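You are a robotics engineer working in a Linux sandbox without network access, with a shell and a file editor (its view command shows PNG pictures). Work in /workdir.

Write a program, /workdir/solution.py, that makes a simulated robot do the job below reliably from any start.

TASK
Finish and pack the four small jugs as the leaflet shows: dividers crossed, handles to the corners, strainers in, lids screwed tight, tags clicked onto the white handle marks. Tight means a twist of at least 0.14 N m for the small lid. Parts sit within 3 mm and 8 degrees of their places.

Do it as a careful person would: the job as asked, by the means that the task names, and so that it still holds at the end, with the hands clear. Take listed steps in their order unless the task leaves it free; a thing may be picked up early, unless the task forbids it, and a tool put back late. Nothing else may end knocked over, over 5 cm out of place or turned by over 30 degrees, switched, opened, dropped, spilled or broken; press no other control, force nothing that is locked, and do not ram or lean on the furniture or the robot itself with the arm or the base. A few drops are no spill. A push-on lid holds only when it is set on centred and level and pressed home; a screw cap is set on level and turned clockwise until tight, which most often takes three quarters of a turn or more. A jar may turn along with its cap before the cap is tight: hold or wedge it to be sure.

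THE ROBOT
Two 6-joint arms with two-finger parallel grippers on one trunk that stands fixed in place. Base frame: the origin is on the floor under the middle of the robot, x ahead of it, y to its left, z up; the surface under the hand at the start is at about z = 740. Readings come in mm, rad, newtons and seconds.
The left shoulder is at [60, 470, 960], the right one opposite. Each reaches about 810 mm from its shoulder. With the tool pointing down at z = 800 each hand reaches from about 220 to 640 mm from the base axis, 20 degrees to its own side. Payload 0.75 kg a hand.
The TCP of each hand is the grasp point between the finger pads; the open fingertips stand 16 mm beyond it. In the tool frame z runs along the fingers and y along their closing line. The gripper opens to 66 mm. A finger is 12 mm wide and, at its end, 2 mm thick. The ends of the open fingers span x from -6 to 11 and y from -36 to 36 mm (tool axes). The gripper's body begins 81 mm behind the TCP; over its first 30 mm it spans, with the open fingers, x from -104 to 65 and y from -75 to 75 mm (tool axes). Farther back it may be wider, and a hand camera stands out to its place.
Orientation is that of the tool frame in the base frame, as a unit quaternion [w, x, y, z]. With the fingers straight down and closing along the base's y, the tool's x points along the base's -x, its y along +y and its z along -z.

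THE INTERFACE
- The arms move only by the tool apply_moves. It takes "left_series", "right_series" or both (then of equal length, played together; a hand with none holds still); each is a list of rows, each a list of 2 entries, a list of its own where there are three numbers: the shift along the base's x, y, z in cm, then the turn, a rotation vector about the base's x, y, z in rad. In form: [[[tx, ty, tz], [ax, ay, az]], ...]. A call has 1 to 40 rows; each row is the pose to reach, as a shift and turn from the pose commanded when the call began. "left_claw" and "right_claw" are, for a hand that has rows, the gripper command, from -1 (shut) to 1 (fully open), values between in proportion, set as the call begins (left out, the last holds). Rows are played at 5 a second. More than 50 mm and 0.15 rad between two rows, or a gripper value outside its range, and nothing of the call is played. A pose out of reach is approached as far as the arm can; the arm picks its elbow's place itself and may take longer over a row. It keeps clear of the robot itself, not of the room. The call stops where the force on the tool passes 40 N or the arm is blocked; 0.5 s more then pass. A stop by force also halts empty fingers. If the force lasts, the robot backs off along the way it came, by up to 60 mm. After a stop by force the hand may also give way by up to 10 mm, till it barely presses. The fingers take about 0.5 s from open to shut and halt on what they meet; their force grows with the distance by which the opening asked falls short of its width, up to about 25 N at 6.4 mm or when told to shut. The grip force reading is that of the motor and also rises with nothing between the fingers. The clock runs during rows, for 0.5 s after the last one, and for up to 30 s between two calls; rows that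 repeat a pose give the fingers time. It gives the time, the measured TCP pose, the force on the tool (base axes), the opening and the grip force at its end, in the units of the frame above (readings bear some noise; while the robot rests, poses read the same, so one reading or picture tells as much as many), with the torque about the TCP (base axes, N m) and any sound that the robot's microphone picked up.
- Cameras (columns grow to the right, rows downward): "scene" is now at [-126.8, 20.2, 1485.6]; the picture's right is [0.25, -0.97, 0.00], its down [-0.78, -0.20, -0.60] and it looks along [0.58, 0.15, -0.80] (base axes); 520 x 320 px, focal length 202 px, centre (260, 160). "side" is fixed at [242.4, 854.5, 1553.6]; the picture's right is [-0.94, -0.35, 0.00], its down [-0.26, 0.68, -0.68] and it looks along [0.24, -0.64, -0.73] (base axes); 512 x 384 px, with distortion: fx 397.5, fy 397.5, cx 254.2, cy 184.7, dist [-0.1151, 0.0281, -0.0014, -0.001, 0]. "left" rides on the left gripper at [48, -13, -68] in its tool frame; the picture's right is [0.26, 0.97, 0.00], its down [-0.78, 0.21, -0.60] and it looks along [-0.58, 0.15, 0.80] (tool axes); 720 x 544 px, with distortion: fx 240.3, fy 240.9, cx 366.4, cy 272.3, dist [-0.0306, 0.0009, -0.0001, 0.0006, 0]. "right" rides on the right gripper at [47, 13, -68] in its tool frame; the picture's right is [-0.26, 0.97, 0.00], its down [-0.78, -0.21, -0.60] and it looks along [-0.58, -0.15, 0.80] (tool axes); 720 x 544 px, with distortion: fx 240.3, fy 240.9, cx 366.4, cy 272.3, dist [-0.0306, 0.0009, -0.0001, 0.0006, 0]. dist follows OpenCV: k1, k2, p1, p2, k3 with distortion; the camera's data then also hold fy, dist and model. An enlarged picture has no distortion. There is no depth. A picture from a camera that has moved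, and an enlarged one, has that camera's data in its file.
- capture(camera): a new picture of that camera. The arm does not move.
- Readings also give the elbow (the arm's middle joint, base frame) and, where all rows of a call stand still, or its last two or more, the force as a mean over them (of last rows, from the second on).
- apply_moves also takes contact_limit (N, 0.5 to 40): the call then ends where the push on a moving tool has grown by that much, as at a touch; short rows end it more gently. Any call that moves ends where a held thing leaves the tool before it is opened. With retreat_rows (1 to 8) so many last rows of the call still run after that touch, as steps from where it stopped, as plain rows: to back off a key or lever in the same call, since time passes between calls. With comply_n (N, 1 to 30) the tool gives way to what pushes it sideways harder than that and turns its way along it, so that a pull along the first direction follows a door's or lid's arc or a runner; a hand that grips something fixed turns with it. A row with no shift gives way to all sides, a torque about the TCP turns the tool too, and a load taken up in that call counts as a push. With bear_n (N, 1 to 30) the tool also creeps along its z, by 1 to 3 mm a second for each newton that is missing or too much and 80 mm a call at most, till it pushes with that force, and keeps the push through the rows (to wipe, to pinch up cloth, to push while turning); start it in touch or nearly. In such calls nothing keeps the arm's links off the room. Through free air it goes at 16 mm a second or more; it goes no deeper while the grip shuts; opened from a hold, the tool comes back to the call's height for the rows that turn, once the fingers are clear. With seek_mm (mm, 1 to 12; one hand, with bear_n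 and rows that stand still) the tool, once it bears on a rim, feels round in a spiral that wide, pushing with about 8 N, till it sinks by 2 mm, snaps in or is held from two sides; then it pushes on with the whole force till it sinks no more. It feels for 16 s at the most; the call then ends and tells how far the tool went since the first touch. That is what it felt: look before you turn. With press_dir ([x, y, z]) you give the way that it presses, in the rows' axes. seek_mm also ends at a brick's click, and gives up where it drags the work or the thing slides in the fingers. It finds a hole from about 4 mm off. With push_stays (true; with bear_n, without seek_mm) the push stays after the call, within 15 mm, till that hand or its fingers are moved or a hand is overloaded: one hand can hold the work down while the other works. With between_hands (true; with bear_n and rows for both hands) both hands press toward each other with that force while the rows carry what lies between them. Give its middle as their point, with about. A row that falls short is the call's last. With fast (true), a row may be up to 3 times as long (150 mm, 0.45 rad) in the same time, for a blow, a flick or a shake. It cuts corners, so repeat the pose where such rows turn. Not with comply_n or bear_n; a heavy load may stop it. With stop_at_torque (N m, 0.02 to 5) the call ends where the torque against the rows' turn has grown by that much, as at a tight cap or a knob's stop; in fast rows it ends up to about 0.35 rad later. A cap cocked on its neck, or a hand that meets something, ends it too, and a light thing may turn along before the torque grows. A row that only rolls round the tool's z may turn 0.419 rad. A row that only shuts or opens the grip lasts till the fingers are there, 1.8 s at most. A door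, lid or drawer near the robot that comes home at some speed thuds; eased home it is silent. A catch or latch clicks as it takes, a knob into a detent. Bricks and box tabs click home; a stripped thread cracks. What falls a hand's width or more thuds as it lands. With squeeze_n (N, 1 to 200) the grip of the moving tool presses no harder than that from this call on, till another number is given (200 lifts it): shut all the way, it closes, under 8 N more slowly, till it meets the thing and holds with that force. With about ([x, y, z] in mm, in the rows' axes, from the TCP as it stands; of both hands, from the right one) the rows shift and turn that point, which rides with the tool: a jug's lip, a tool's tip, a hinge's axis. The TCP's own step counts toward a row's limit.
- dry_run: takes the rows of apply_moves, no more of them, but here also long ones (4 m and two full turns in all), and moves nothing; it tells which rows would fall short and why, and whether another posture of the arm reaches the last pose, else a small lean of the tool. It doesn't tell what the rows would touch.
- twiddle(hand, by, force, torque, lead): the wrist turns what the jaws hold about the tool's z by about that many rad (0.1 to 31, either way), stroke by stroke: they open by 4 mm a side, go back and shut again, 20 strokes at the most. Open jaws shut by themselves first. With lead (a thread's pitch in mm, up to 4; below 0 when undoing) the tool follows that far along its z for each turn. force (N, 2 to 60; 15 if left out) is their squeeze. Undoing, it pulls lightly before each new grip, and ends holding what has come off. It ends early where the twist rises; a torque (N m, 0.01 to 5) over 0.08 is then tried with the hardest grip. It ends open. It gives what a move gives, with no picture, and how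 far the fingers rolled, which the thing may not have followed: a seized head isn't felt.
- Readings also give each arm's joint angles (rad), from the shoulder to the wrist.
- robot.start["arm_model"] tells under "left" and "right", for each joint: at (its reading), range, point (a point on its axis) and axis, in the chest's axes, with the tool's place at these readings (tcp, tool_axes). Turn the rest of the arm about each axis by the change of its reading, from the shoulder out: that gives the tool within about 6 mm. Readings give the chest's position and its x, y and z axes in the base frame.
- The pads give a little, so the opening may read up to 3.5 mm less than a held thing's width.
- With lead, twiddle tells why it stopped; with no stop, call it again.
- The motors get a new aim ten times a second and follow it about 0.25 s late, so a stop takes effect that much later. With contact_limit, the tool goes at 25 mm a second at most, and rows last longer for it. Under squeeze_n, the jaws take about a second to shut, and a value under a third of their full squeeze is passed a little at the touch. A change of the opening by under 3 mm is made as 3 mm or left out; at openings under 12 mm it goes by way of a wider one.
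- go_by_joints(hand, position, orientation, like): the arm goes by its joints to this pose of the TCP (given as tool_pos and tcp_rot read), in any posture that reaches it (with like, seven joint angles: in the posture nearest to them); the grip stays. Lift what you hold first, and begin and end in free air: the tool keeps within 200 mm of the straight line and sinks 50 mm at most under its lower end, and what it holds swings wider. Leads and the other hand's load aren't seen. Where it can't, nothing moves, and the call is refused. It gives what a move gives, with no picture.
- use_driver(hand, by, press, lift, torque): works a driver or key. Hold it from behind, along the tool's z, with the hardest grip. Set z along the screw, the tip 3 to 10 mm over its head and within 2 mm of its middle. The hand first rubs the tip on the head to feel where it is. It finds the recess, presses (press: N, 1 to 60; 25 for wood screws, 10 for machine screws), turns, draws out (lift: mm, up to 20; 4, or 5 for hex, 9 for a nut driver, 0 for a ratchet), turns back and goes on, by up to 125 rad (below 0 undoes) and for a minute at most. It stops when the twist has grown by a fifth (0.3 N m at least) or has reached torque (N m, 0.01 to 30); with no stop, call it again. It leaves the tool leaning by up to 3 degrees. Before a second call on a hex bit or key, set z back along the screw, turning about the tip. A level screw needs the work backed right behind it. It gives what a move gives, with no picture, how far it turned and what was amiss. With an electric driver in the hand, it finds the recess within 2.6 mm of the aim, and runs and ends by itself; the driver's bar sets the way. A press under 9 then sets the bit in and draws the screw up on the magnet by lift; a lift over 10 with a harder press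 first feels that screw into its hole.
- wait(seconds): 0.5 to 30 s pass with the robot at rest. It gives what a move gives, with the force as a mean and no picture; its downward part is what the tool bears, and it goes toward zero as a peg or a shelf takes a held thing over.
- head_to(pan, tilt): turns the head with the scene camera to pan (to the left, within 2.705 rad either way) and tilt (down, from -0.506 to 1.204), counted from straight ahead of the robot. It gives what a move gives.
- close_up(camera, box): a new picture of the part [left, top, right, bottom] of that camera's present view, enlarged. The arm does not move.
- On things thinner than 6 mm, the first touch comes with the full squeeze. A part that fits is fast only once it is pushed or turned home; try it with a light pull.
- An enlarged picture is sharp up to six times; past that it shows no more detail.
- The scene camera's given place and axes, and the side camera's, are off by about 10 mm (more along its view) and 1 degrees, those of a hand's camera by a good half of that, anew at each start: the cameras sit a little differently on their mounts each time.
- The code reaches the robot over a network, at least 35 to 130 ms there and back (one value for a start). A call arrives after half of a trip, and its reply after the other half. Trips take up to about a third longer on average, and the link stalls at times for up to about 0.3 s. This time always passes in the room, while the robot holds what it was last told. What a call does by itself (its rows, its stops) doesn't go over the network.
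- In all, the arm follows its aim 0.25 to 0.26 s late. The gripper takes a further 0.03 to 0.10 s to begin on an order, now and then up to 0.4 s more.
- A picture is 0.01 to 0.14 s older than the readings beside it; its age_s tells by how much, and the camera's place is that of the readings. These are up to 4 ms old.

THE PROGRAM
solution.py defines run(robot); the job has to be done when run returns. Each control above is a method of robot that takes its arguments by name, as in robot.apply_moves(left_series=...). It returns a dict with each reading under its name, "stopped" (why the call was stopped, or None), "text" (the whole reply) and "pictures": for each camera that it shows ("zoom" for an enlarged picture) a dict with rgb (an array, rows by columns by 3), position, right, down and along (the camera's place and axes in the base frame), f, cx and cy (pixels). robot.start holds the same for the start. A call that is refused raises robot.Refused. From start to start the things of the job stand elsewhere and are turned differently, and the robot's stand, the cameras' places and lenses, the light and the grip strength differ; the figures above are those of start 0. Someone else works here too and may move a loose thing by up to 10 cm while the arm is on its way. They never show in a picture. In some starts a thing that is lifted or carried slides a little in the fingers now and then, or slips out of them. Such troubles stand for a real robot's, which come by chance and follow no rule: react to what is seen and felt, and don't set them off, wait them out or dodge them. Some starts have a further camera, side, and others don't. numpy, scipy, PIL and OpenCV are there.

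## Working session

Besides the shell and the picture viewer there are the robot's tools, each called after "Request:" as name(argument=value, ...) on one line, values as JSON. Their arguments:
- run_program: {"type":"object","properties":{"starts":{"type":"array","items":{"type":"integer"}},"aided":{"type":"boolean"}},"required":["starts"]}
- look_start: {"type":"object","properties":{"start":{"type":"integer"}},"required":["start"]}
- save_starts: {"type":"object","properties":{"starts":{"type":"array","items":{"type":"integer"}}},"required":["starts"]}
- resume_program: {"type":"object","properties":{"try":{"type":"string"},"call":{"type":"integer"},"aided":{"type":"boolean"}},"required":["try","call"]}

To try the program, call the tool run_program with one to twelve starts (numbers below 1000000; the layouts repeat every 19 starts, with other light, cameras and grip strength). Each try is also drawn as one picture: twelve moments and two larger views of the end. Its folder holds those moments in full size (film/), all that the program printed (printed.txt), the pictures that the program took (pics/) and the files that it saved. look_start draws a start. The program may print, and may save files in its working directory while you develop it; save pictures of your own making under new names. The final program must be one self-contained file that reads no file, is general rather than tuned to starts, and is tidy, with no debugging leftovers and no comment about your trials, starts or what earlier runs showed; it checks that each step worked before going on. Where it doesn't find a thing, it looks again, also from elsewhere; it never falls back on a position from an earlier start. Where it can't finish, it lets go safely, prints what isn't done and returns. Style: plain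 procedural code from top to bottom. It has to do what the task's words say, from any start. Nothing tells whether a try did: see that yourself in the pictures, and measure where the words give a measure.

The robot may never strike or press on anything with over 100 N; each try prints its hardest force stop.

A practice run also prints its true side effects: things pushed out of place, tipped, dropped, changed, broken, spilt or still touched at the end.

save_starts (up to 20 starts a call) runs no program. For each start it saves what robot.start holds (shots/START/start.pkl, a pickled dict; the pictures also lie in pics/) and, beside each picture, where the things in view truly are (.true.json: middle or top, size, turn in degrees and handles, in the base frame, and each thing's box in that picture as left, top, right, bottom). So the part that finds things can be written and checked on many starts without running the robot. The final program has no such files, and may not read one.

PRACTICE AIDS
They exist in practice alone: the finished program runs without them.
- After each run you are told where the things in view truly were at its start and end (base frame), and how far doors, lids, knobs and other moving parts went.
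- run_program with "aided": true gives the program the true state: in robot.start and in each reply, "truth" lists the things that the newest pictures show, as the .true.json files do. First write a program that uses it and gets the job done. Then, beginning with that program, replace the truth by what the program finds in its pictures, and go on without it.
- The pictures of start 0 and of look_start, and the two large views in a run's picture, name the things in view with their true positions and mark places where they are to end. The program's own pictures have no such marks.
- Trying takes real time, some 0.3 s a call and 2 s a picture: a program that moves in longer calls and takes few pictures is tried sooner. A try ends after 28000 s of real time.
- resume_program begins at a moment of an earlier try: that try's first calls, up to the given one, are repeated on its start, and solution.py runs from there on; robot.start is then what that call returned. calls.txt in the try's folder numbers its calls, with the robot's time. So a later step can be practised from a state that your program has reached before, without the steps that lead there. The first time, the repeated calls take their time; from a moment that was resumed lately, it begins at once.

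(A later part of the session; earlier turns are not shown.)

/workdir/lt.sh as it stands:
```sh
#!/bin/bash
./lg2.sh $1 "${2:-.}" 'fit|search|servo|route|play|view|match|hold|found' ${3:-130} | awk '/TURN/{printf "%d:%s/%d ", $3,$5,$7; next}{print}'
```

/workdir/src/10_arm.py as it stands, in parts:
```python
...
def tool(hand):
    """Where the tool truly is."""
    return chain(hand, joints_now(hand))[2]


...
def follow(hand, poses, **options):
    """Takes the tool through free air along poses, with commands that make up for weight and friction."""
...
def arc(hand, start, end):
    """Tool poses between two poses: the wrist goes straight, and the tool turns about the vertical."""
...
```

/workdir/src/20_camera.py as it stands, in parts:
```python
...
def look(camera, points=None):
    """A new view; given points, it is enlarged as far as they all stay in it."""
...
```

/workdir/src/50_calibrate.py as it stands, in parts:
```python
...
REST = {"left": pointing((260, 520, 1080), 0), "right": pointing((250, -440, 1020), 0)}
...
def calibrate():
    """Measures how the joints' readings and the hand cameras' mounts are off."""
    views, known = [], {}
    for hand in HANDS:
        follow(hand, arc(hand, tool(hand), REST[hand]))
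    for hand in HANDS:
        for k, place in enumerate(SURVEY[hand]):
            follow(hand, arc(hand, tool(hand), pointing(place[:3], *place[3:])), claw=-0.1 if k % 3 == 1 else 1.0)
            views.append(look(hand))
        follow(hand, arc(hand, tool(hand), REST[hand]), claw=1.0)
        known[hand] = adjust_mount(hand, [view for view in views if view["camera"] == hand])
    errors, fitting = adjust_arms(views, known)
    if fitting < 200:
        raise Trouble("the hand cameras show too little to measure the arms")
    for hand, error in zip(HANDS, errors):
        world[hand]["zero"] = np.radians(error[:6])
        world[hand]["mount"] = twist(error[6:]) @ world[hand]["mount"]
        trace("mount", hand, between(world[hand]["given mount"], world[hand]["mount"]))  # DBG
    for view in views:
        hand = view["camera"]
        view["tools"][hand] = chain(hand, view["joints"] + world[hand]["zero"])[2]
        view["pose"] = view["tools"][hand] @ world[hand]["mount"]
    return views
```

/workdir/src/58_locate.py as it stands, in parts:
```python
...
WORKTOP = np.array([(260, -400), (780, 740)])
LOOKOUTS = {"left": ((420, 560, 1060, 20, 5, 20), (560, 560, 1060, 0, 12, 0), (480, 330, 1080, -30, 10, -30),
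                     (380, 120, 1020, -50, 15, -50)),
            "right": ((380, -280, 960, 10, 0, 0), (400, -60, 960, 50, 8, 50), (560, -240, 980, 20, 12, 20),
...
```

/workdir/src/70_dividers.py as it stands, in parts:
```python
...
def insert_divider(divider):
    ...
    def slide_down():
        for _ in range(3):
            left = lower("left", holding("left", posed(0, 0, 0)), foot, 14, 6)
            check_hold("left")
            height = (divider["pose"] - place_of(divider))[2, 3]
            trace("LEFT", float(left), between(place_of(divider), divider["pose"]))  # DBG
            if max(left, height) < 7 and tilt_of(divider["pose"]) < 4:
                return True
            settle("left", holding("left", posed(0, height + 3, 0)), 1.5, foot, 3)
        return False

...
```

View /tmp/m.png

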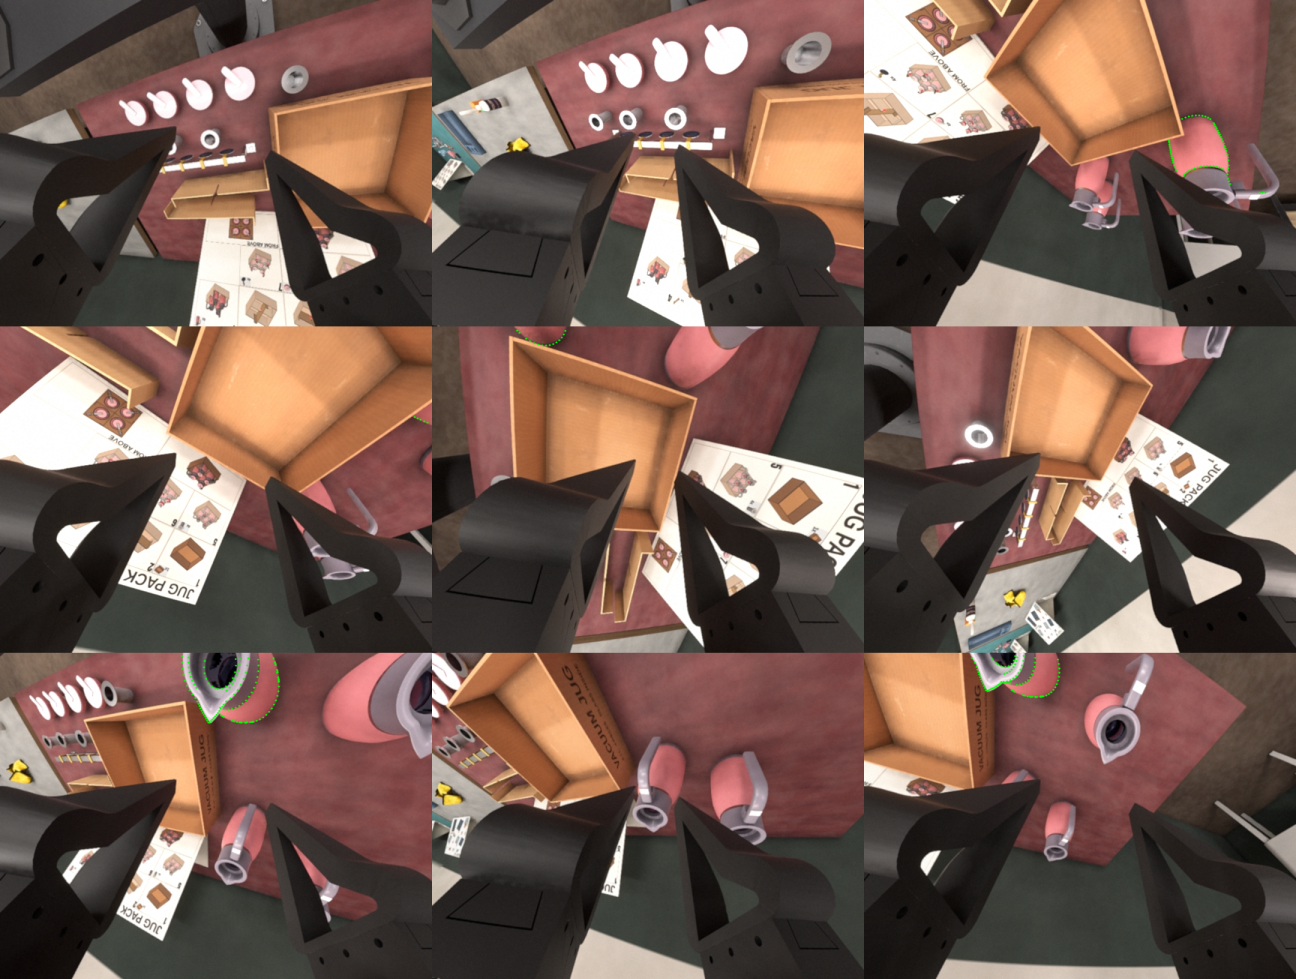

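```bash
cd /workdir && python - <<'E'
p='src/50_calibrate.py'; s=open(p).read()
s=s.replace('''        follow(hand, arc(hand, tool(hand), REST[hand]), claw=1.0)
''','''        follow(hand, arc(hand, tool(hand), REST[hand]), claw=1.0)
        views.append(look(hand))
''')
open(p,'w').write(s)
p='src/58_locate.py'; s=open(p).read()
s=s.replace('''LOOKOUTS = {"left": ((420, 560, 1060, 20, 5, 20), (560, 560, 1060, 0, 12, 0), (480, 330, 1080, -30, 10, -30),
                     (380, 120, 1020, -50, 15, -50)),''','''LOOKOUTS = {"left": ((310, 420, 1080, -10, 0, 0), (400, 560, 1060, 20, 5, 20), (560, 560, 1060, 0, 12, 0),
                     (480, 330, 1080, -30, 10, -30), (380, 120, 1020, -50, 15, -50)),''')
open(p,'w').write(s)
p='src/70_dividers.py'; s=open(p).read()
s=s.replace("max(left, height) < 7","max(left, height) < 8")
open(p,'w').write(s)
E
cat runs/05[356]*/log.txt | grep -a " OFF " | sed -E 's/.*\[//; s/\].*//' | awk '{print $3}' | sort -g | sed -n '1,4p;$p' | tr '\n' ' '; cat runs/05[356]*/log.txt | grep -a " OFF " | sed -E 's/.*\[//; s/\].*//' | awk '{print $3}' | sort -g | tail -6 | tr '\n' ' '; echo; awk '/ STEP /{st=$3} st==19' runs/055_start23/log.txt | grep -a " PICK\| hold \| match \| PUSH\|TROUBLE\| view \| AT " | sed 's/  */ /g; s/\[ /[/g' | cut -c1-130 | awk '/ view /{v=$3; next} {print "v" v, $0}' | head -90
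```

```text
-0.96 -0.93 -0.74 -0.62 1.49 1.22 1.24 1.26 1.32 1.44 1.49 
v 1357.6 PICK right tag 6.56 [-6.6 0. 5.59] lean 16.00 yaw -0.00
v198 1362.1 match tag [463.58 -122.01 809.9 ] -89.49 0.00 by [0.03 0.33 -0.33 0. 0. 0.27] found 0.85 0.85
v199 1363.8 match tag [463.54 -122.04 809.92] -89.58 0.01 by [-0.04 -0.03 0.02 0. -0.01 -0.08] found 0.80 0.80
v199 1368.3 AT tag [-1.48 -1.99 -3.6 -0.24 0.22 -0.23]
v199 1377.7 AT tag [-0.89 -0.25 -0.2 0.15 0.12 0.3 ]
v200 1389.8 hold tag pose [471.36 -7.12 880.12] 89.43 tilt 2.66 found 0.85
v201 1389.8 match rail [463.5 -94.42 807.43] -89.71 0.02 by [0.02 -0.2 0. -0.02 -0. 0.06] found 0.93 0.93
v202 1394.1 hold tag pose [467.59 -7.31 836.69] 90.33 tilt 0.93 found 0.86
v203 1394.1 match rail [463.44 -94.02 807.42] -89.72 0.04 by [-0.06 0.4 -0. 0.04 -0. -0.01] found 0.99 0.99
v204 1397.6 PUSH [13. 12.7 -2.2] [0.39 0.48 14.43] False
v204 1398.9 PUSH [-10.4 -10.5 0.6] [0.65 -0.39 13.85] False
v204 1399.9 PUSH [-7.3 -5.7 1. ] [0.9 -0.73 11.61] False
v204 1400.8 PUSH [-7.3 -7.5 0.9] [0.26 0.57 6.65] False
v204 1401.8 PUSH [-10.2 -9.4 0.9] [-0.54 0.29 1.87] False
v204 1403.0 PUSH [11.1 10.8 -1.9] [0.11 -0.45 -1.5 ] False
v204 1403.9 PUSH [11.2 10.4 1.4] [0.33 -0.71 -1.62] False
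v204 1405.3 PUSH [2.2 0.9 9.6] [0.71 -0.71 -1.65] False
v205 1410.8 match tag [463.8 -4.84 810.24] 90.27 0.01 by [0.35 0.39 0.31 0. 0.01 -0.01] found 0.79 0.79
v205 1415.4 PICK left tag 5.80 [6.6 0. 5.59] lean 16.00 yaw 180.00
v206 1421.1 match tag [464.18 -3.55 809.87] 89.76 0.00 by [0.38 1.29 -0.37 0. -0. -0.51] found 0.86 0.87
v207 1422.7 match tag [464.13 -3.4 810.17] 89.11 0.01 by [-0.05 0.15 0.3 -0. -0.01 -0.65] found 0.95 0.95
v207 1427.5 AT tag [-1.01 1.35 -1.96 0.08 0.2 -0.19]
v208 1443.9 hold tag pose [557.41 332.07 983.11] -135.18 tilt 1.14 found 0.87
v209 1443.9 match jug [521.18 285.69 745.83] -135.75 0.08 by [0.45 0.46 -0.58 -0. -0.08 -0.04] found 0.79 0.79
v210 1447.5 hold tag pose [558.13 330.51 942.26] -135.62 tilt 0.87 found 0.85
v211 1447.5 match jug [520.54 285.51 745.47] -136.04 0.04 by [-0.64 -0.17 -0.36 0.02 -0.04 -0.29] found 0.76 0.76
v212 1451.1 PUSH [0.1 0.1 2.6] [-0.23 -0.37 16.8 ] False
v212 1452.2 PUSH [-2.9 0.7 0.9] [0.22 -1.29 10.43] False
v212 1453.1 PUSH [2. -0.7 3.3] [-0.38 1.33 7.61] False
v212 1454.1 PUSH [0.7 0. 3.3] [-0.23 0.42 5.06] False
v212 1455.0 PUSH [0. -0.1 2.9] [0.44 0.17 1.98] False
v212 1456.0 PUSH [1.6 0.3 5.9] [-0.12 0.93 0.68] False
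v212 1457.0 PUSH [4.4 -2. 12.4] [-1.03 1.65 -0.35] False
v212 1461.6 PUSH [4.4 -2.2 3.7] [-0.27 0.9 0.31] False
v212 1462.5 PUSH [9.5 -3.1 8.7] [-0.84 1.35 0.19] False
v212 1463.5 PUSH [3.6 -1.2 7.9] [-0.64 1.06 -0.15] False
v212 1464.4 PUSH [3.4 -1.8 10. ] [-0.38 0.32 0.1 ] False
v212 1465.4 PUSH [-2.2 1.3 9.9] [-0.28 -0.42 0.1 ] False
v212 1466.3 PUSH [1.2 -0.7 14.4] [-0.45 0.16 -0.15] False
v212 1467.3 PUSH [2.6 -1.4 17.7] [-0.6 0.41 -0.23] False
v212 1468.5 PUSH [5.9 -1.8 20. ] [-1.07 0.89 -0.38] False
v212 1469.4 PUSH [-1.3 0.6 20.2] [-0.87 0.46 -0.26] False
v212 1470.4 PUSH [4. -0.9 22.4] [-0.83 0.43 -0.27] False
v212 1471.3 PUSH [-2.9 1.5 20.5] [-0.71 -0.17 -0.56] False
v212 1472.3 PUSH [1.9 0.7 25.5] [-0.83 -0.23 -0.64] False
v212 1476.9 PUSH [-2.4 0.5 1.3] [-0.17 0.26 0.74] False
v212 1477.9 PUSH [1.6 -0.4 4.4] [-0.32 0.68 -1.21] False
v212 1478.8 PUSH [-0.1 -1.2 8.3] [-1.12 0.5 -1.34] False
v212 1479.8 PUSH [3.7 -1.8 11.2] [-2.34 0.65 -1.59] False
v212 1480.8 PUSH [-4.5 1.7 10.8] [-1.28 0.01 -1.37] False
v212 1481.7 PUSH [2.4 0.2 14.7] [-1.9 0.17 -1.58] False
v212 1482.7 PUSH [2.4 0.2 15.5] [-1.84 0.61 -1.43] False
v212 1483.6 PUSH [3.7 0.3 19. ] [-1.66 0.47 -1.61] False
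v212 1484.6 PUSH [6.3 -0.1 20.7] [-1.57 0.22 -1.74] False
v212 1485.5 PUSH [0.5 2.3 19.9] [-0.82 0.1 -1.46] False
v212 1486.5 PUSH [6.8 -1.2 23.9] [-1.52 0.8 -2.12] False
v212 1487.5 PUSH [-0.9 2.6 22.9] [-0.27 -0.01 -2.1 ] False
v212 1488.4 PUSH [-3.2 4. 22.8] [-0.51 0.01 -2.94] False
v212 1489.4 PUSH [-3.5 4.7 25.9] [0.2 -0.12 -4.35] False
v212 1496.3 PUSH [-8.7 3.3 4.8] [1.17 1.63 0.62] False
v212 1497.3 PUSH [-5.5 3.1 7. ] [0.07 0.84 0.28] False
v212 1498.2 PUSH [-4.1 1.3 11. ] [-1.53 1.05 0.31] False
v212 1499.2 PUSH [-5.6 2.9 11.8] [-1.89 0.99 0.14] False
v212 1500.2 PUSH [7.2 -2.1 12.9] [0.6 0.36 0.43] False
v212 1501.1 PUSH [6.9 -1.9 13.9] [-0.09 0.09 0.17] False
v212 1502.3 PUSH [-2.9 2.5 18.6] [-1.5 0.76 0.27] False
v212 1503.2 PUSH [-5. 3.1 19.2] [-1.56 0.64 0.16] False
v212 1504.2 PUSH [7.3 -1.5 26.6] [-1.85 0.66 -0.02] False
v212 1508.8 PUSH [-7.4 1.7 2.2] [-0.74 -0.41 -1.67] False
v212 1509.8 PUSH [-6.8 2.1 4.6] [-1.84 -0.13 -1.99] False
v212 1510.7 PUSH [6.5 -1.4 6.6] [-3.13 0.68 -2.26] False
v212 1511.7 PUSH [8.2 -1.7 8.2] [-1.31 0.04 -2.22] False
v212 1512.8 PUSH [-4.3 4.7 12.3] [-2.77 0.74 -2.43] False
v212 1513.8 PUSH [5.3 0.1 18.6] [-2.77 0.46 -2.68] False
v212 1514.8 PUSH [5.4 0.7 18.3] [-1.98 0.06 -2.76] False
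v212 1515.7 PUSH [7.1 -0.9 20.8] [-0.86 -0.03 -3.59] False
v212 1516.7 PUSH [8. 0.4 23. ] [-1.29 0.23 -4.23] False
v212 1521.7 PUSH [10.2 -3.1 3.6] [-1.41 0.13 1.2 ] False
v212 1522.7 PUSH [9.8 -1.4 4.9] [-0.98 0.32 1.32] False
v212 1523.8 PUSH [-5.6 4.8 9.7] [-1.02 0.07 1.01] False
v212 1524.8 PUSH [-3.6 4.3 10.8] [-1.13 0.25 1.07] False
v212 1525.8 PUSH [-3.9 4.5 14. ] [-1.4 0.43 0.82] False
v212 1526.7 PUSH [-4.2 5.1 14.9] [-1.65 0.56 0.73] False
v212 1527.7 PUSH [9.6 -1.2 13.8] [-0.58 0.15 1.2 ] False
v212 1528.7 PUSH [7.7 -1.1 15.4] [-0.69 0.41 1.02] False
v212 1529.8 PUSH [-4.7 7.1 19.7] [-1.37 0.33 0.87] False
v212 1530.8 PUSH [-5.4 5.2 20.7] [-1.51 0.5 0.72] False
v212 1531.7 PUSH [-2.3 5.3 23.4] [-1.49 0.53 0.65] False
v212 1532.7 PUSH [-4.5 6.1 24.2] [-1.3 0.25 0.62] False
v212 1534.4 TROUBLE a tag does not click
```

```bash
cd /workdir && ls && wc -l src/*.py && cat src/78_tags.py
```

```text
dev
lg.sh
lg2.sh
lp.sh
lt.sh
mk.py
mont.py
off.sh
pics
runs
shots
solution.py
src
start0
sv.py
tr.py
tw.sh
   371 src/10_arm.py
   149 src/20_camera.py
   262 src/30_edges.py
   170 src/40_shapes.py
    68 src/45_find.py
    53 src/50_calibrate.py
   121 src/55_space.py
   178 src/58_locate.py
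   195 src/60_grasp.py
    92 src/65_relay.py
   114 src/68_carton.py
    92 src/70_dividers.py
    33 src/72_jugs.py
    43 src/74_strainers.py
   129 src/76_lids.py
    92 src/78_tags.py
    80 src/90_job.py
  2242 total


# ---------------------------------------------------------------- tags

TAG_PLACE = shift(MARK[0], 0, MARK[2] + CLIP)
ASTRIDE = 6.5                   # below this height over its place, both legs of a tag's clip are beside the bar
BETWEEN_LEGS = 14.5             # held up above this height, it stands on its long leg, below it on its short one


def push_down(hand, pose, newtons):
    """Pushes the held tag down in short, corrected steps till it snaps or that force is felt; gives the height left."""
    arm, tag = world[hand], world[hand]["held"]
    top, bands = tag["grasp"][:3, 3], (arm["bias"].copy(), arm["way"].copy())
    for _ in range(16):
        height = (tag["pose"] - pose)[2, 3]
        servo(hand, holding(hand, shift(z=height - (4.0 if force(hand)[2] < 8 else 2.8)) @ pose), top, 1.5)
        trace("PUSH", force(hand), (inverse(pose) @ tag["pose"])[:3, 3], world["snapped"])  # DBG
        if world["snapped"] or force(hand)[2] > newtons or (tag["pose"] - pose)[2, 3] < -4:
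            break
    arm["bias"], arm["way"] = bands
    bear(hand, tool(hand), -2 * UP, top)
    return (tag["pose"] - pose)[2, 3]


def hang(hand, tag, support, local):
    """Hangs the held tag astride the rail or a jug's handle; its disc goes down beside that first, clear of the lid."""
    on_jug = support["kind"] == "jug"

    def posed(height, aside):
        return support["pose"] @ local @ shift(-max(0, aside) * on_jug, -aside, height)

    hover(hand, lambda: posed(TAG_RISE, 9), support)
    world["snapped"], aside = False, -0.4
    for _ in range(5):
        if lower(hand, holding(hand, posed(29, 6)), step=18) > 6:
            break
        if not (check_hold(hand) and spot(hand, support)):
            raise Trouble("the tag or the %s is not to be seen" % support["kind"])
        legs = carry(tag["grasp"], (0, 0, -14))
        servo(hand, holding(hand, posed(23, 1)), legs)
        settle(hand, holding(hand, posed(18, aside)), 0.9, legs, 4)
        look(hand, bounds(tag, tag["pose"], 10))  # DBG
        left = push_down(hand, posed(0, aside), 8)
        if left < ASTRIDE or world["snapped"]:
            return
        aside += 1.7 if left > BETWEEN_LEGS else -1.7
        look(hand, bounds(tag, tag["pose"], 10))  # DBG
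        go(hand, holding(hand, posed(31, 4)), 8)
    raise Trouble("a tag does not go on the %s" % support["kind"])


def hang_on_jug():
    """Hangs the handiest loose tag on one of the jugs that have none."""
    bare = [jug for jug in things("jug") if part_of(jug, "tag") is None]
    draw_carton_near()
    tag, goal = fetch("tag", lambda: [jug["pose"] @ TAG_PLACE @ shift(z=12) for jug in bare], TAG_RISE - 12,
                      lambda grasp: 1.5 * (tilt_of(grasp) > 20))
    jug = min(bare, key=lambda jug: np.linalg.norm((jug["pose"] @ TAG_PLACE - goal)[:3, 3]))
    hang("left", tag, jug, TAG_PLACE)
    tag["on"], tag["fast"] = jug, world["snapped"]
    return tag


def click_home(tag):
    """Pushes a tag that hangs on a handle till it snaps: on the mark first, then farther out and in."""
    if not holder(tag):
        pick("left", tag, lambda: best_grasp("left", tag, tag["pose"], [tag["pose"]], 20))
    grip("left", 0, squeeze_n=200)
    start = tag["on"]["pose"] @ TAG_PLACE
    for along in (0, -4, 4, -8, 8):
        height = (tag["pose"] - start)[2, 3]
        settle("left", holding("left", start @ shift(along, 0, height + 1)), 1.5, tag["grasp"][:3, 3], 4)
        push_down("left", start @ shift(along, 0, min(0, height)), 24)
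        tag["fast"] = world["snapped"]
        if tag["fast"]:
            return
    raise Trouble("a tag does not click")


def put_tag(count):
    """Sees to it that so many tags have clicked on."""
    if sum(tag.get("fast", False) for tag in things("tag")) >= count:
        return
    tag = next((tag for tag in things("tag") if tag["on"] and not tag["fast"]), None) or hang_on_jug()
    if not tag["fast"]:
        click_home(tag)
    jug = tag["on"]
    trace("HOME", (inverse(jug["pose"] @ TAG_PLACE) @ tag["pose"])[:3, 3])  # DBG
    let_go("left", WIDTHS["tag"][1], 50)
    tag["pose"] = jug["pose"] @ TAG_PLACE
    in_place("left", jug)
    trace("RESULT", "jug", between(place_of(jug), jug["pose"]), "TRUE", true_tag(tag))  # DBG
```

```bash
cd /workdir && cat src/90_job.py && cat lg2.sh lp.sh tw.sh off.sh
```

```text
# ---------------------------------------------------------------- the job

def recover():
    """Sees what the hands still hold, lifts them clear, and looks for what they have lost."""
    lost = []
    for hand in HANDS:
        world["reply"] = world["robot"].wait(seconds=0.5)
        thing = world[hand]["held"]
        if thing and not fits_grip(hand, thing):
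            world[hand]["held"] = None
            lost.append((hand, thing))
        elif thing and thing["kind"] == "lid" and thing["on"]:
            release_lid(thing)
        elif thing and (thing["kind"] == "carton" or thing["on"]):
            let_go(hand, WIDTHS[thing["kind"]][1], 60)
        if world[hand]["held"] is None and gap(hand) < 20:
            grip(hand, 24)
        go(hand, clear_above(hand, tool(hand)), 10)
    for hand, thing in lost:
        if thing["on"] is None:
            relocate(thing, standing(*thing["pose"][:2, 3], TABLE + TOPS[thing["kind"]][1], yaw_of(thing["pose"])))
            in_place(hand, thing)
    thing = world["right"]["held"]
    if thing and "divider" not in thing["kind"]:
        set_down("right", thing["from"])
    if world["right"]["held"] is None:
        rest("right")


def attempt(step, *arguments):
    """Does a step; after a trouble it puts the arms in order and tries again, three times in all."""
    for tries in range(3):
        try:
            if tries:
                recover()
            return step(*arguments)
        except Trouble as trouble:
            print("Trouble:", trouble)
            trace("TROUBLE", trouble)  # DBG
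    raise Trouble("three tries have failed")


def leave():
    """Sets down what the hands hold, and takes them away from the work."""
    for hand in HANDS:
        try:
            thing = world[hand]["held"]
            if thing:
                set_down(hand, thing["from"])
            rest(hand)
        except Trouble as trouble:
            print("Trouble:", trouble)


def steps():
    """The steps of the job in their order: what each one is called, its function and its arguments."""
    def each(name, step, arguments=CELLS):
        return [("%s %d" % (name, k + 1), step, argument) for k, argument in enumerate(arguments)]

    return ([("finding the parts", lambda: take_stock(calibrate())),
             ("carton within reach", draw_carton_near),
             ("divider", lambda: put_divider(things("divider")[0])),
             ("cross divider", lambda: put_divider(things("cross divider")[0])),
             ("carton within reach", draw_carton_near)]
            + each("jug", put_jug) + each("strainer", put_strainer) + each("lid", put_lid)
            + each("tag", put_tag, (1, 2, 3, 4)) + each("last look at jug", lambda cell: centre(jug_in(cell), 2.0)))


def run(robot):
    set_up(robot)
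    to_do = steps()
    try:
        while to_do:
            attempt(*to_do[0][1:])
            to_do.pop(0)
    except (Trouble, robot.Refused) as trouble:
        print("Stopped: %s. Not done: %s." % (trouble, ", ".join(step[0] for step in to_do)))
    leave()
#!/bin/bash
sed -n "/${2:-.}/,${5:-\$}p" runs/$1/log.txt | grep -v -E "^[0-9.]+ (${3:-fit|search|servo|route}) " | sed 's/  */ /g; s/\[ /[/g; s/ \]/]/g; s/np.float64//g' | sed -E 's/ lag \[[^]]*\]//; s/play left //; s/\{\} at //' | cut -c1-${4:-230}
#!/bin/bash
./lt.sh $1 "${2:-.}" ${3:-150} | sed 's/^[0-9]*\.[0-9] //' | awk '/^PUSH/{gsub(/[\[\]]/,""); printf "%d@(%.1f %.1f %.1f)%s ", $4,$5,$6,$7,($8=="True"?"SNAP":""); next}{print}' | grep -v "^checkpoint" | cut -c1-600
#!/bin/bash
for r in "$@"; do echo "== $r"; awk '/ TURN /{ if($3>345) printf "%d:%d ", $3,$5*100; next} / RESULT .* jug \[/ && !/TRUE/{s=$0; sub(/.*RESULT/,"",s); gsub(/[\[\]]/," ",s); split(s,a," "); printf " => short %.1f jug %.1f %.1f %.1f\n",a[6],a[8],a[9],a[13]}' runs/$r/log.txt; done | cut -c1-250
#!/bin/bash
for r in "$@"; do echo "== $r"; awk '/ STEP /{st=$3; if(n) printf "\n"; n=0} / OFF /{s=$0; sub(/.*\[/,"",s); sub(/\]/,"",s); split(s,a," "); if(!n) printf "%d:",st; n++; printf " (%.1f %.1f %.1f°)",a[1],a[2],a[4]} END{printf "\n"}' runs/$r/log.txt | tr '\n' '|'; echo; done
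```

```bash
cd /workdir && cat src/10_arm.py
```

```text
"""Packs four small jugs into their display carton as the leaflet shows.

Lengths are in mm, poses are 4 x 4 matrices in the base frame, and angles are in
degrees except for joint angles, which are in rad.
"""
import itertools

import cv2
import numpy as np
from scipy.spatial import ConvexHull, cKDTree
from scipy.spatial.transform import Rotation

TABLE = 740.0
HANDS = ("left", "right")
UP = np.array([0.0, 0.0, 1.0])

# Everything that is known at present: the robot, its last reply, the arms and the things.
world = {}


class Trouble(Exception):
    """A step did not work."""


# ---------------------------------------------------------------- poses

def shift(x=0.0, y=0.0, z=0.0):
    pose = np.eye(4)
    pose[:3, 3] = x, y, z
    return pose


def turn(axis, degrees):
    """A turn about the axis "x", "y" or "z"."""
    i, j = {"x": (1, 2), "y": (2, 0), "z": (0, 1)}[axis]
    c, s = np.cos(np.radians(degrees)), np.sin(np.radians(degrees))
    pose = np.eye(4)
    pose[i, i], pose[i, j], pose[j, i], pose[j, j] = c, -s, s, c
    return pose


def twist(six):
    """The pose of a shift (mm) and a rotation vector (degrees)."""
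    pose = shift(*six[:3])
    pose[:3, :3] = cv2.Rodrigues(np.radians(np.asarray(six[3:], float)))[0]
    return pose


def untwist(pose):
    return np.r_[pose[:3, 3], np.degrees(Rotation.from_matrix(pose[:3, :3]).as_rotvec())]


def inverse(pose):
    back = np.eye(4)
    back[:3, :3] = pose[:3, :3].T
    back[:3, 3] = -pose[:3, :3].T @ pose[:3, 3]
    return back


def carry(pose, points):
    return np.asarray(points, float) @ pose[:3, :3].T + pose[:3, 3]


def nudged(pose, six):
    """The pose shifted and turned about its own origin, along the base's axes."""
    out = pose.copy()
    out[:3, :3] = twist(six)[:3, :3] @ pose[:3, :3]
    out[:3, 3] += six[:3]
    return out


def between(start, end):
    """The nudge that takes one pose to another."""
    angle = Rotation.from_matrix(end[:3, :3] @ start[:3, :3].T).as_rotvec()
    return np.r_[end[:3, 3] - start[:3, 3], np.degrees(angle)]


def standing(x, y, z, yaw):
    return shift(x, y, z) @ turn("z", yaw)


def yaw_of(pose):
    return np.degrees(np.arctan2(pose[1, 0], pose[0, 0]))


def tilt_of(pose):
    return np.degrees(np.arccos(min(1.0, abs(pose[2, 2]))))


def wrapped(degrees, period=360.0):
    return (degrees + period / 2) % period - period / 2


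def unit(vectors):
    return vectors / np.sqrt(np.einsum("...i,...i", vectors, vectors) + 1e-18)[..., None]


def pointing(point, yaw, lean=0.0, toward=0.0):
    """A tool pose: fingers down, turned by yaw, then leaning toward a compass heading."""
    return (shift(*point) @ turn("z", toward) @ turn("y", -lean) @ turn("z", yaw - toward)
            @ turn("y", 180))


# ---------------------------------------------------------------- kinematics

UPPER_ARM = np.array([59.6, 0.0, 300.0])
FOREARM, HAND_LENGTH = 300.0, 199.7
JOINT_SIGNS = {"left": np.array([-1, 1, 1, -1, 1, -1]), "right": np.ones(6)}
CAMERA_SEAT = {"left": (47.55, -12.55, -67.5), "right": (47.55, 12.55, -67.5)}
JOINT_LOW = np.radians([-170, -100, 27, -100, 12, -170])
JOINT_HIGH = np.radians([170, 67, 170, 100, 122, 170])


def chain(hand, joints):
    """A point on each joint's axis, the axes, and the tool's pose."""
    links = (None, None, UPPER_ARM, (0, 0, FOREARM), None, None)
    frame = shift(*world[hand]["shoulder"])
    points, axes = [], []
    for axis, link, angle in zip("zyyzyz", links, np.degrees(joints)):
        if link is not None:
            frame = frame @ shift(*link)
        frame = frame @ turn(axis, angle)
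        points.append(frame[:3, 3])
        axes.append(frame[:3, "xyz".index(axis)])
    return np.array(points), np.array(axes), frame @ shift(z=HAND_LENGTH)


def jacobian(hand, joints, point):
    """Shift of a point that rides on the tool, and the tool's turn (rad), for each joint."""
    points, axes, _ = chain(hand, joints)
    return np.r_[np.cross(axes, point - points).T, axes.T]


def joints_for(hand, pose):
    """The joint angles of a tool pose; out of reach, the arm is stretched toward it."""
    wrist = pose[:3, 3] - HAND_LENGTH * pose[:3, 2] - world[hand]["shoulder"]
    upper, crank = np.linalg.norm(UPPER_ARM), np.arctan2(UPPER_ARM[0], UPPER_ARM[2])
    cosine = (wrist @ wrist - upper ** 2 - FOREARM ** 2) / (2 * upper * FOREARM)
    bend = np.arccos(np.clip(cosine, -1, 1))
    heading = np.arctan2(wrist[1], wrist[0])
    lift = (np.arctan2(np.hypot(*wrist[:2]), wrist[2])
            - np.arctan2(FOREARM * np.sin(bend), upper + FOREARM * np.cos(bend)))
    rest = (turn("z", np.degrees(heading)) @ turn("y", np.degrees(lift + bend))).T @ pose
    return np.array([heading, lift - crank, bend + crank, np.arctan2(rest[1, 2], rest[0, 2]),
                     np.arccos(np.clip(rest[2, 2], -1, 1)), np.arctan2(rest[2, 1], -rest[2, 0])])


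def leeway(hand, pose):
    """How far (degrees) the tightest joint is from its limit; below zero, out of reach."""
    joints = joints_for(hand, pose)
    return np.degrees(min((joints - JOINT_LOW).min(), (JOINT_HIGH - joints).min()))


def bearing(hand, point):
    away = np.asarray(point[:2]) - world[hand]["shoulder"][:2]
    return np.degrees(np.arctan2(away[1], away[0]))


def read_pose(hand):
    reply = world["reply"]
    pose = shift(*reply[hand + "_tool_pos"])
    pose[:3, :3] = Rotation.from_quat(np.roll(reply[hand + "_tcp_rot"], -1)).as_matrix()
    return pose


def read_joints(hand):
    """The joint readings, blended with the finer reading of the tool's place."""
    joints = np.array(world["reply"][hand + "_joint angles"])[[0, 1, 3, 4, 5, 6]] * JOINT_SIGNS[hand]
    pose = chain(hand, joints)[2]
    miss = between(pose, read_pose(hand))
    weight = np.array([4, 4, 4, 800, 800, 800])
    slope = jacobian(hand, joints, pose[:3, 3]) * weight[:, None]
    pull = slope.T @ (np.r_[miss[:3], np.radians(miss[3:])] * weight)
    return joints + np.linalg.solve(slope.T @ slope + 1e6 * np.eye(6), pull)


def joints_now(hand):
    return read_joints(hand) + world[hand]["zero"]


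def tool(hand):
    """Where the tool truly is."""
    return chain(hand, joints_now(hand))[2]


def gap(hand):
    return world["reply"][hand + "_finger_gap"]


def force(hand):
    return np.array(world["reply"][hand + "_ft_force"])


def set_up(robot):
    world.clear()
    world.update(robot=robot, reply=robot.start, things=[], snapped=False)
    for hand in HANDS:
        shoulder = np.add(robot.start["arm_model"][hand]["point"][1], robot.start["chest position"])
        arm = world[hand] = {"shoulder": np.round(shoulder), "zero": np.zeros(6), "bias": np.zeros(6),
                             "way": np.zeros(6), "held": None, "aim": read_pose(hand)}
        camera = given_pose(robot.start["pictures"][hand])
        arm["mount"] = inverse(tool(hand)) @ camera
        arm["mount"][:3, 3] = CAMERA_SEAT[hand]
        arm["given mount"], arm["lens"] = arm["mount"], lens_of(robot.start["pictures"][hand])
        arm["given offset"] = shift(*(carry(tool(hand), CAMERA_SEAT[hand]) - camera[:3, 3]))


# ---------------------------------------------------------------- motion

def friction(hand, joints):
    """The middle and half width (rad) of the band in which each joint rests off its command."""
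    points, axes, pose = chain(hand, joints)
    out = np.cross(axes[1], UP)
    masses = 0.83 * points[2] + 0.57 * points[3] + 0.6 * carry(pose, (-15, 0, -90))
    load = 9.81e-3 * (masses - 2.0 * points[1]) @ out
    middle = np.radians([0, 0.18 * load, 0.3, 0, 0.1, 0]) + world[hand]["bias"]
    return middle, np.radians([0.09, 0.05 + 0.11 * abs(load), 0.35, 0.1, 0.1, 0.05])


def command(hand, joints, way):
    """The commanded pose that brings the joints to these angles; way: where in its band each one is."""
    middle, half = friction(hand, joints)
    return chain(hand, joints - world[hand]["zero"] - middle + half * way)[2]


def learn(hand, moved):
    """Sets the friction bands to what the readings show; moved: each joint's last move."""
    arm = world[hand]
    middle, half = friction(hand, joints_now(hand))
    lag = read_joints(hand) - joints_for(hand, arm["aim"])
    arm["way"] = np.where(np.abs(moved) > np.radians(0.12), np.sign(moved), np.clip((middle - lag) / half, -1, 1))
    arm["bias"] += lag - middle + half * arm["way"]


def play(hand, aims, **options):
    """Sends commanded poses to the robot as rows; gives the reason if the arm did not get there."""
    arm = world[hand]
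    rows = []
    for aim in aims:
        step = between(arm["aim"], aim)
        rows.append([list(step[:3] / 10), list(np.radians(step[3:]))])
    if "claw" in options:
        options[hand + "_claw"] = options.pop("claw")
    world["reply"] = world["robot"].apply_moves(**{hand + "_series": rows}, **options)
    arm["aim"] = aims[-1]
    world["snapped"] = world["snapped"] or "snap" in world["reply"]["text"]
    if arm["held"]:
        relocate(arm["held"], tool(hand) @ arm["held"]["grasp"])
    trace("play", hand, len(rows), options)  # DBG
    stopped, lag = world["reply"]["stopped"], between(arm["aim"], read_pose(hand))
    if not stopped and (np.linalg.norm(lag[:3]) > 45 or np.linalg.norm(lag[3:]) > 10):
        stopped = "it fell short"
    if stopped:
        arm["aim"] = read_pose(hand)
        arm["way"], arm["bias"] = np.zeros(6), np.zeros(6)
    return stopped


def drive(hand, aims, **options):
    """Plays commanded poses in calls of allowed rows; gives the reason if it was stopped."""
    last, rows = world[hand]["aim"], []
    for aim in aims:
        step = between(last, aim)
        count = int(max(np.linalg.norm(step[:3]) / 48, np.linalg.norm(step[3:]) / 8.3)) + 1
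        rows += [nudged(last, step * k / count) for k in range(1, count + 1)]
        last = aim
    for _ in range(len(rows)):
        far = [np.linalg.norm(between(world[hand]["aim"], row)[3:]) > 160 for row in rows[:40]]
        count = far.index(True) if any(far) else len(far)
        stopped = play(hand, rows[:count], **options)
        rows = rows[count:]
        if stopped or not rows:
            return stopped


def follow(hand, poses, **options):
    """Takes the tool through free air along poses, with commands that make up for weight and friction."""
    last, way, aims = joints_now(hand), world[hand]["way"], []
    run = np.zeros(6)
    for pose in poses:
        joints = joints_for(hand, pose)
        if joints[2] < np.radians(18):
            raise Trouble("a place is out of the %s hand's reach" % hand)
        run = np.where((joints - last) * run >= 0, run, 0) + joints - last
        way = np.clip(way + (joints - last) / np.radians(0.25), -1, 1)
        aims.append(command(hand, joints, way))
        last = joints
    stopped = drive(hand, aims + aims[-1:], **options)
    if stopped:
        raise Trouble("the %s arm was stopped: %s" % (hand, stopped))
    learn(hand, run * (np.abs(run) > np.radians(0.7)))


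def line(start, end, step=25.0):
    """Tool poses along the straight way between two poses."""
    way = between(start, end)
    count = int(max(np.linalg.norm(way[:3]) / step, np.linalg.norm(way[3:]) / min(7, step / 2))) + 1
    return [nudged(start, way * k / count) for k in range(1, count + 1)]


def arc(hand, start, end):
    """Tool poses between two poses: the wrist goes straight, and the tool turns about the vertical."""
    joints = np.degrees(joints_for(hand, end) - joints_for(hand, start))
    whole = end[:3, :3] @ start[:3, :3].T
    yaw = np.degrees(np.arctan2(whole[1, 0] - whole[0, 1], whole[0, 0] + whole[1, 1]))
    yaw = joints[0] - joints[5] + wrapped(yaw - joints[0] + joints[5])
    lean = between(start, turn("z", -yaw) @ end)[3:]
    first, last = (carry(pose, (0, 0, -HAND_LENGTH)) for pose in (start, end))
    count = int(max(np.linalg.norm(last - first) / 30, (abs(yaw) + np.linalg.norm(lean)) / 7)) + 1
    poses = []
    for share in np.linspace(0, 1, count + 1)[1:]:
        pose = turn("z", share * yaw) @ nudged(start, np.r_[0, 0, 0, share * lean])
        pose[:3, 3] = first + share * (last - first) + HAND_LENGTH * pose[:3, 2]
        poses.append(pose)
    return poses


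def go(hand, pose, step=25.0, **options):
    follow(hand, line(tool(hand), pose, step), **options)


def servo(hand, pose, point=(0, 0, 0), level=5.0):
    """One fine step toward a pose.

    The wrist stands in for small reversals of the shoulder and elbow, if the level is then off by no more than so many mm.
    """
    arm, joints = world[hand], joints_now(hand)
    change = exact = joints_for(hand, pose) - joints
    if np.abs(change).max() > np.radians(40) or np.linalg.norm((pose - tool(hand))[:3, 3]) > 80:
        raise Trouble("the %s hand is not where it has to be" % hand)
    slope = jacobian(hand, joints, carry(pose, point)) * np.array([1, 1, 0.25, 50, 50, 50])[:, None]
    free, wanted = np.ones(6, bool), slope @ change
    for _ in range(2):
        free &= ~((change * arm["way"] < 0) & (np.abs(change) < np.radians([0, 0.7, 0.9, 0, 0, 0])))
        change = np.zeros(6)
        change[free] = np.linalg.lstsq(slope[:, free], wanted, rcond=None)[0]
    if abs(slope[2] @ (change - exact)) > 0.25 * level:
        change = exact
    change *= np.abs(change) > np.radians(0.02)
    way = np.where(change * arm["way"] < 0.4 * np.abs(change), 0.4 * np.sign(change), arm["way"])
    aim = command(hand, joints + change, way)
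    stopped = drive(hand, line(arm["aim"], aim, 8) + [aim])
    if stopped:
        raise Trouble("the %s arm was stopped: %s" % (hand, stopped))
    if np.linalg.norm(force(hand)) > 32:
        arm["way"], arm["bias"] = np.zeros(6), np.zeros(6)
        drive(hand, [command(hand, joints_now(hand), arm["way"])])
        raise Trouble("the %s hand presses on something" % hand)
    learn(hand, joints_now(hand) - joints)
    miss = between(tool(hand) @ shift(*point), pose @ shift(*point))  # DBG
    trace("servo", "miss", miss, "asked", np.degrees(change), "got", np.degrees(joints_now(hand) - joints), "way", arm["way"])  # DBG


def settle(hand, pose, within=0.7, point=(0, 0, 0), tries=8, level=4.0):
    """Corrects the arm till a point of the tool is within so many mm, sideways and in level, of where the pose has it."""
    for _ in range(tries):
        now = tool(hand) @ shift(*point)
        miss = between(now, pose @ shift(*point))
        if np.hypot(*miss[:2]) < within and abs(miss[2]) < level and np.linalg.norm(miss[3:]) < 1.5:
            return True
        if force(hand)[2] > 12:
            break
        share = 0.7 if np.hypot(*miss[:2]) < 2.5 else 0.9
        servo(hand, nudged(now, share * miss) @ shift(*-np.array(point)), point, 0.9 * level)
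    return False


def grip(hand, opening, **options):
    """Sets the fingers to an opening (mm) while the arm holds still."""
    play(hand, [world[hand]["aim"]] * 4, claw=np.clip(opening / 33 - 1, -1, 1), **options)
    return gap(hand)
```

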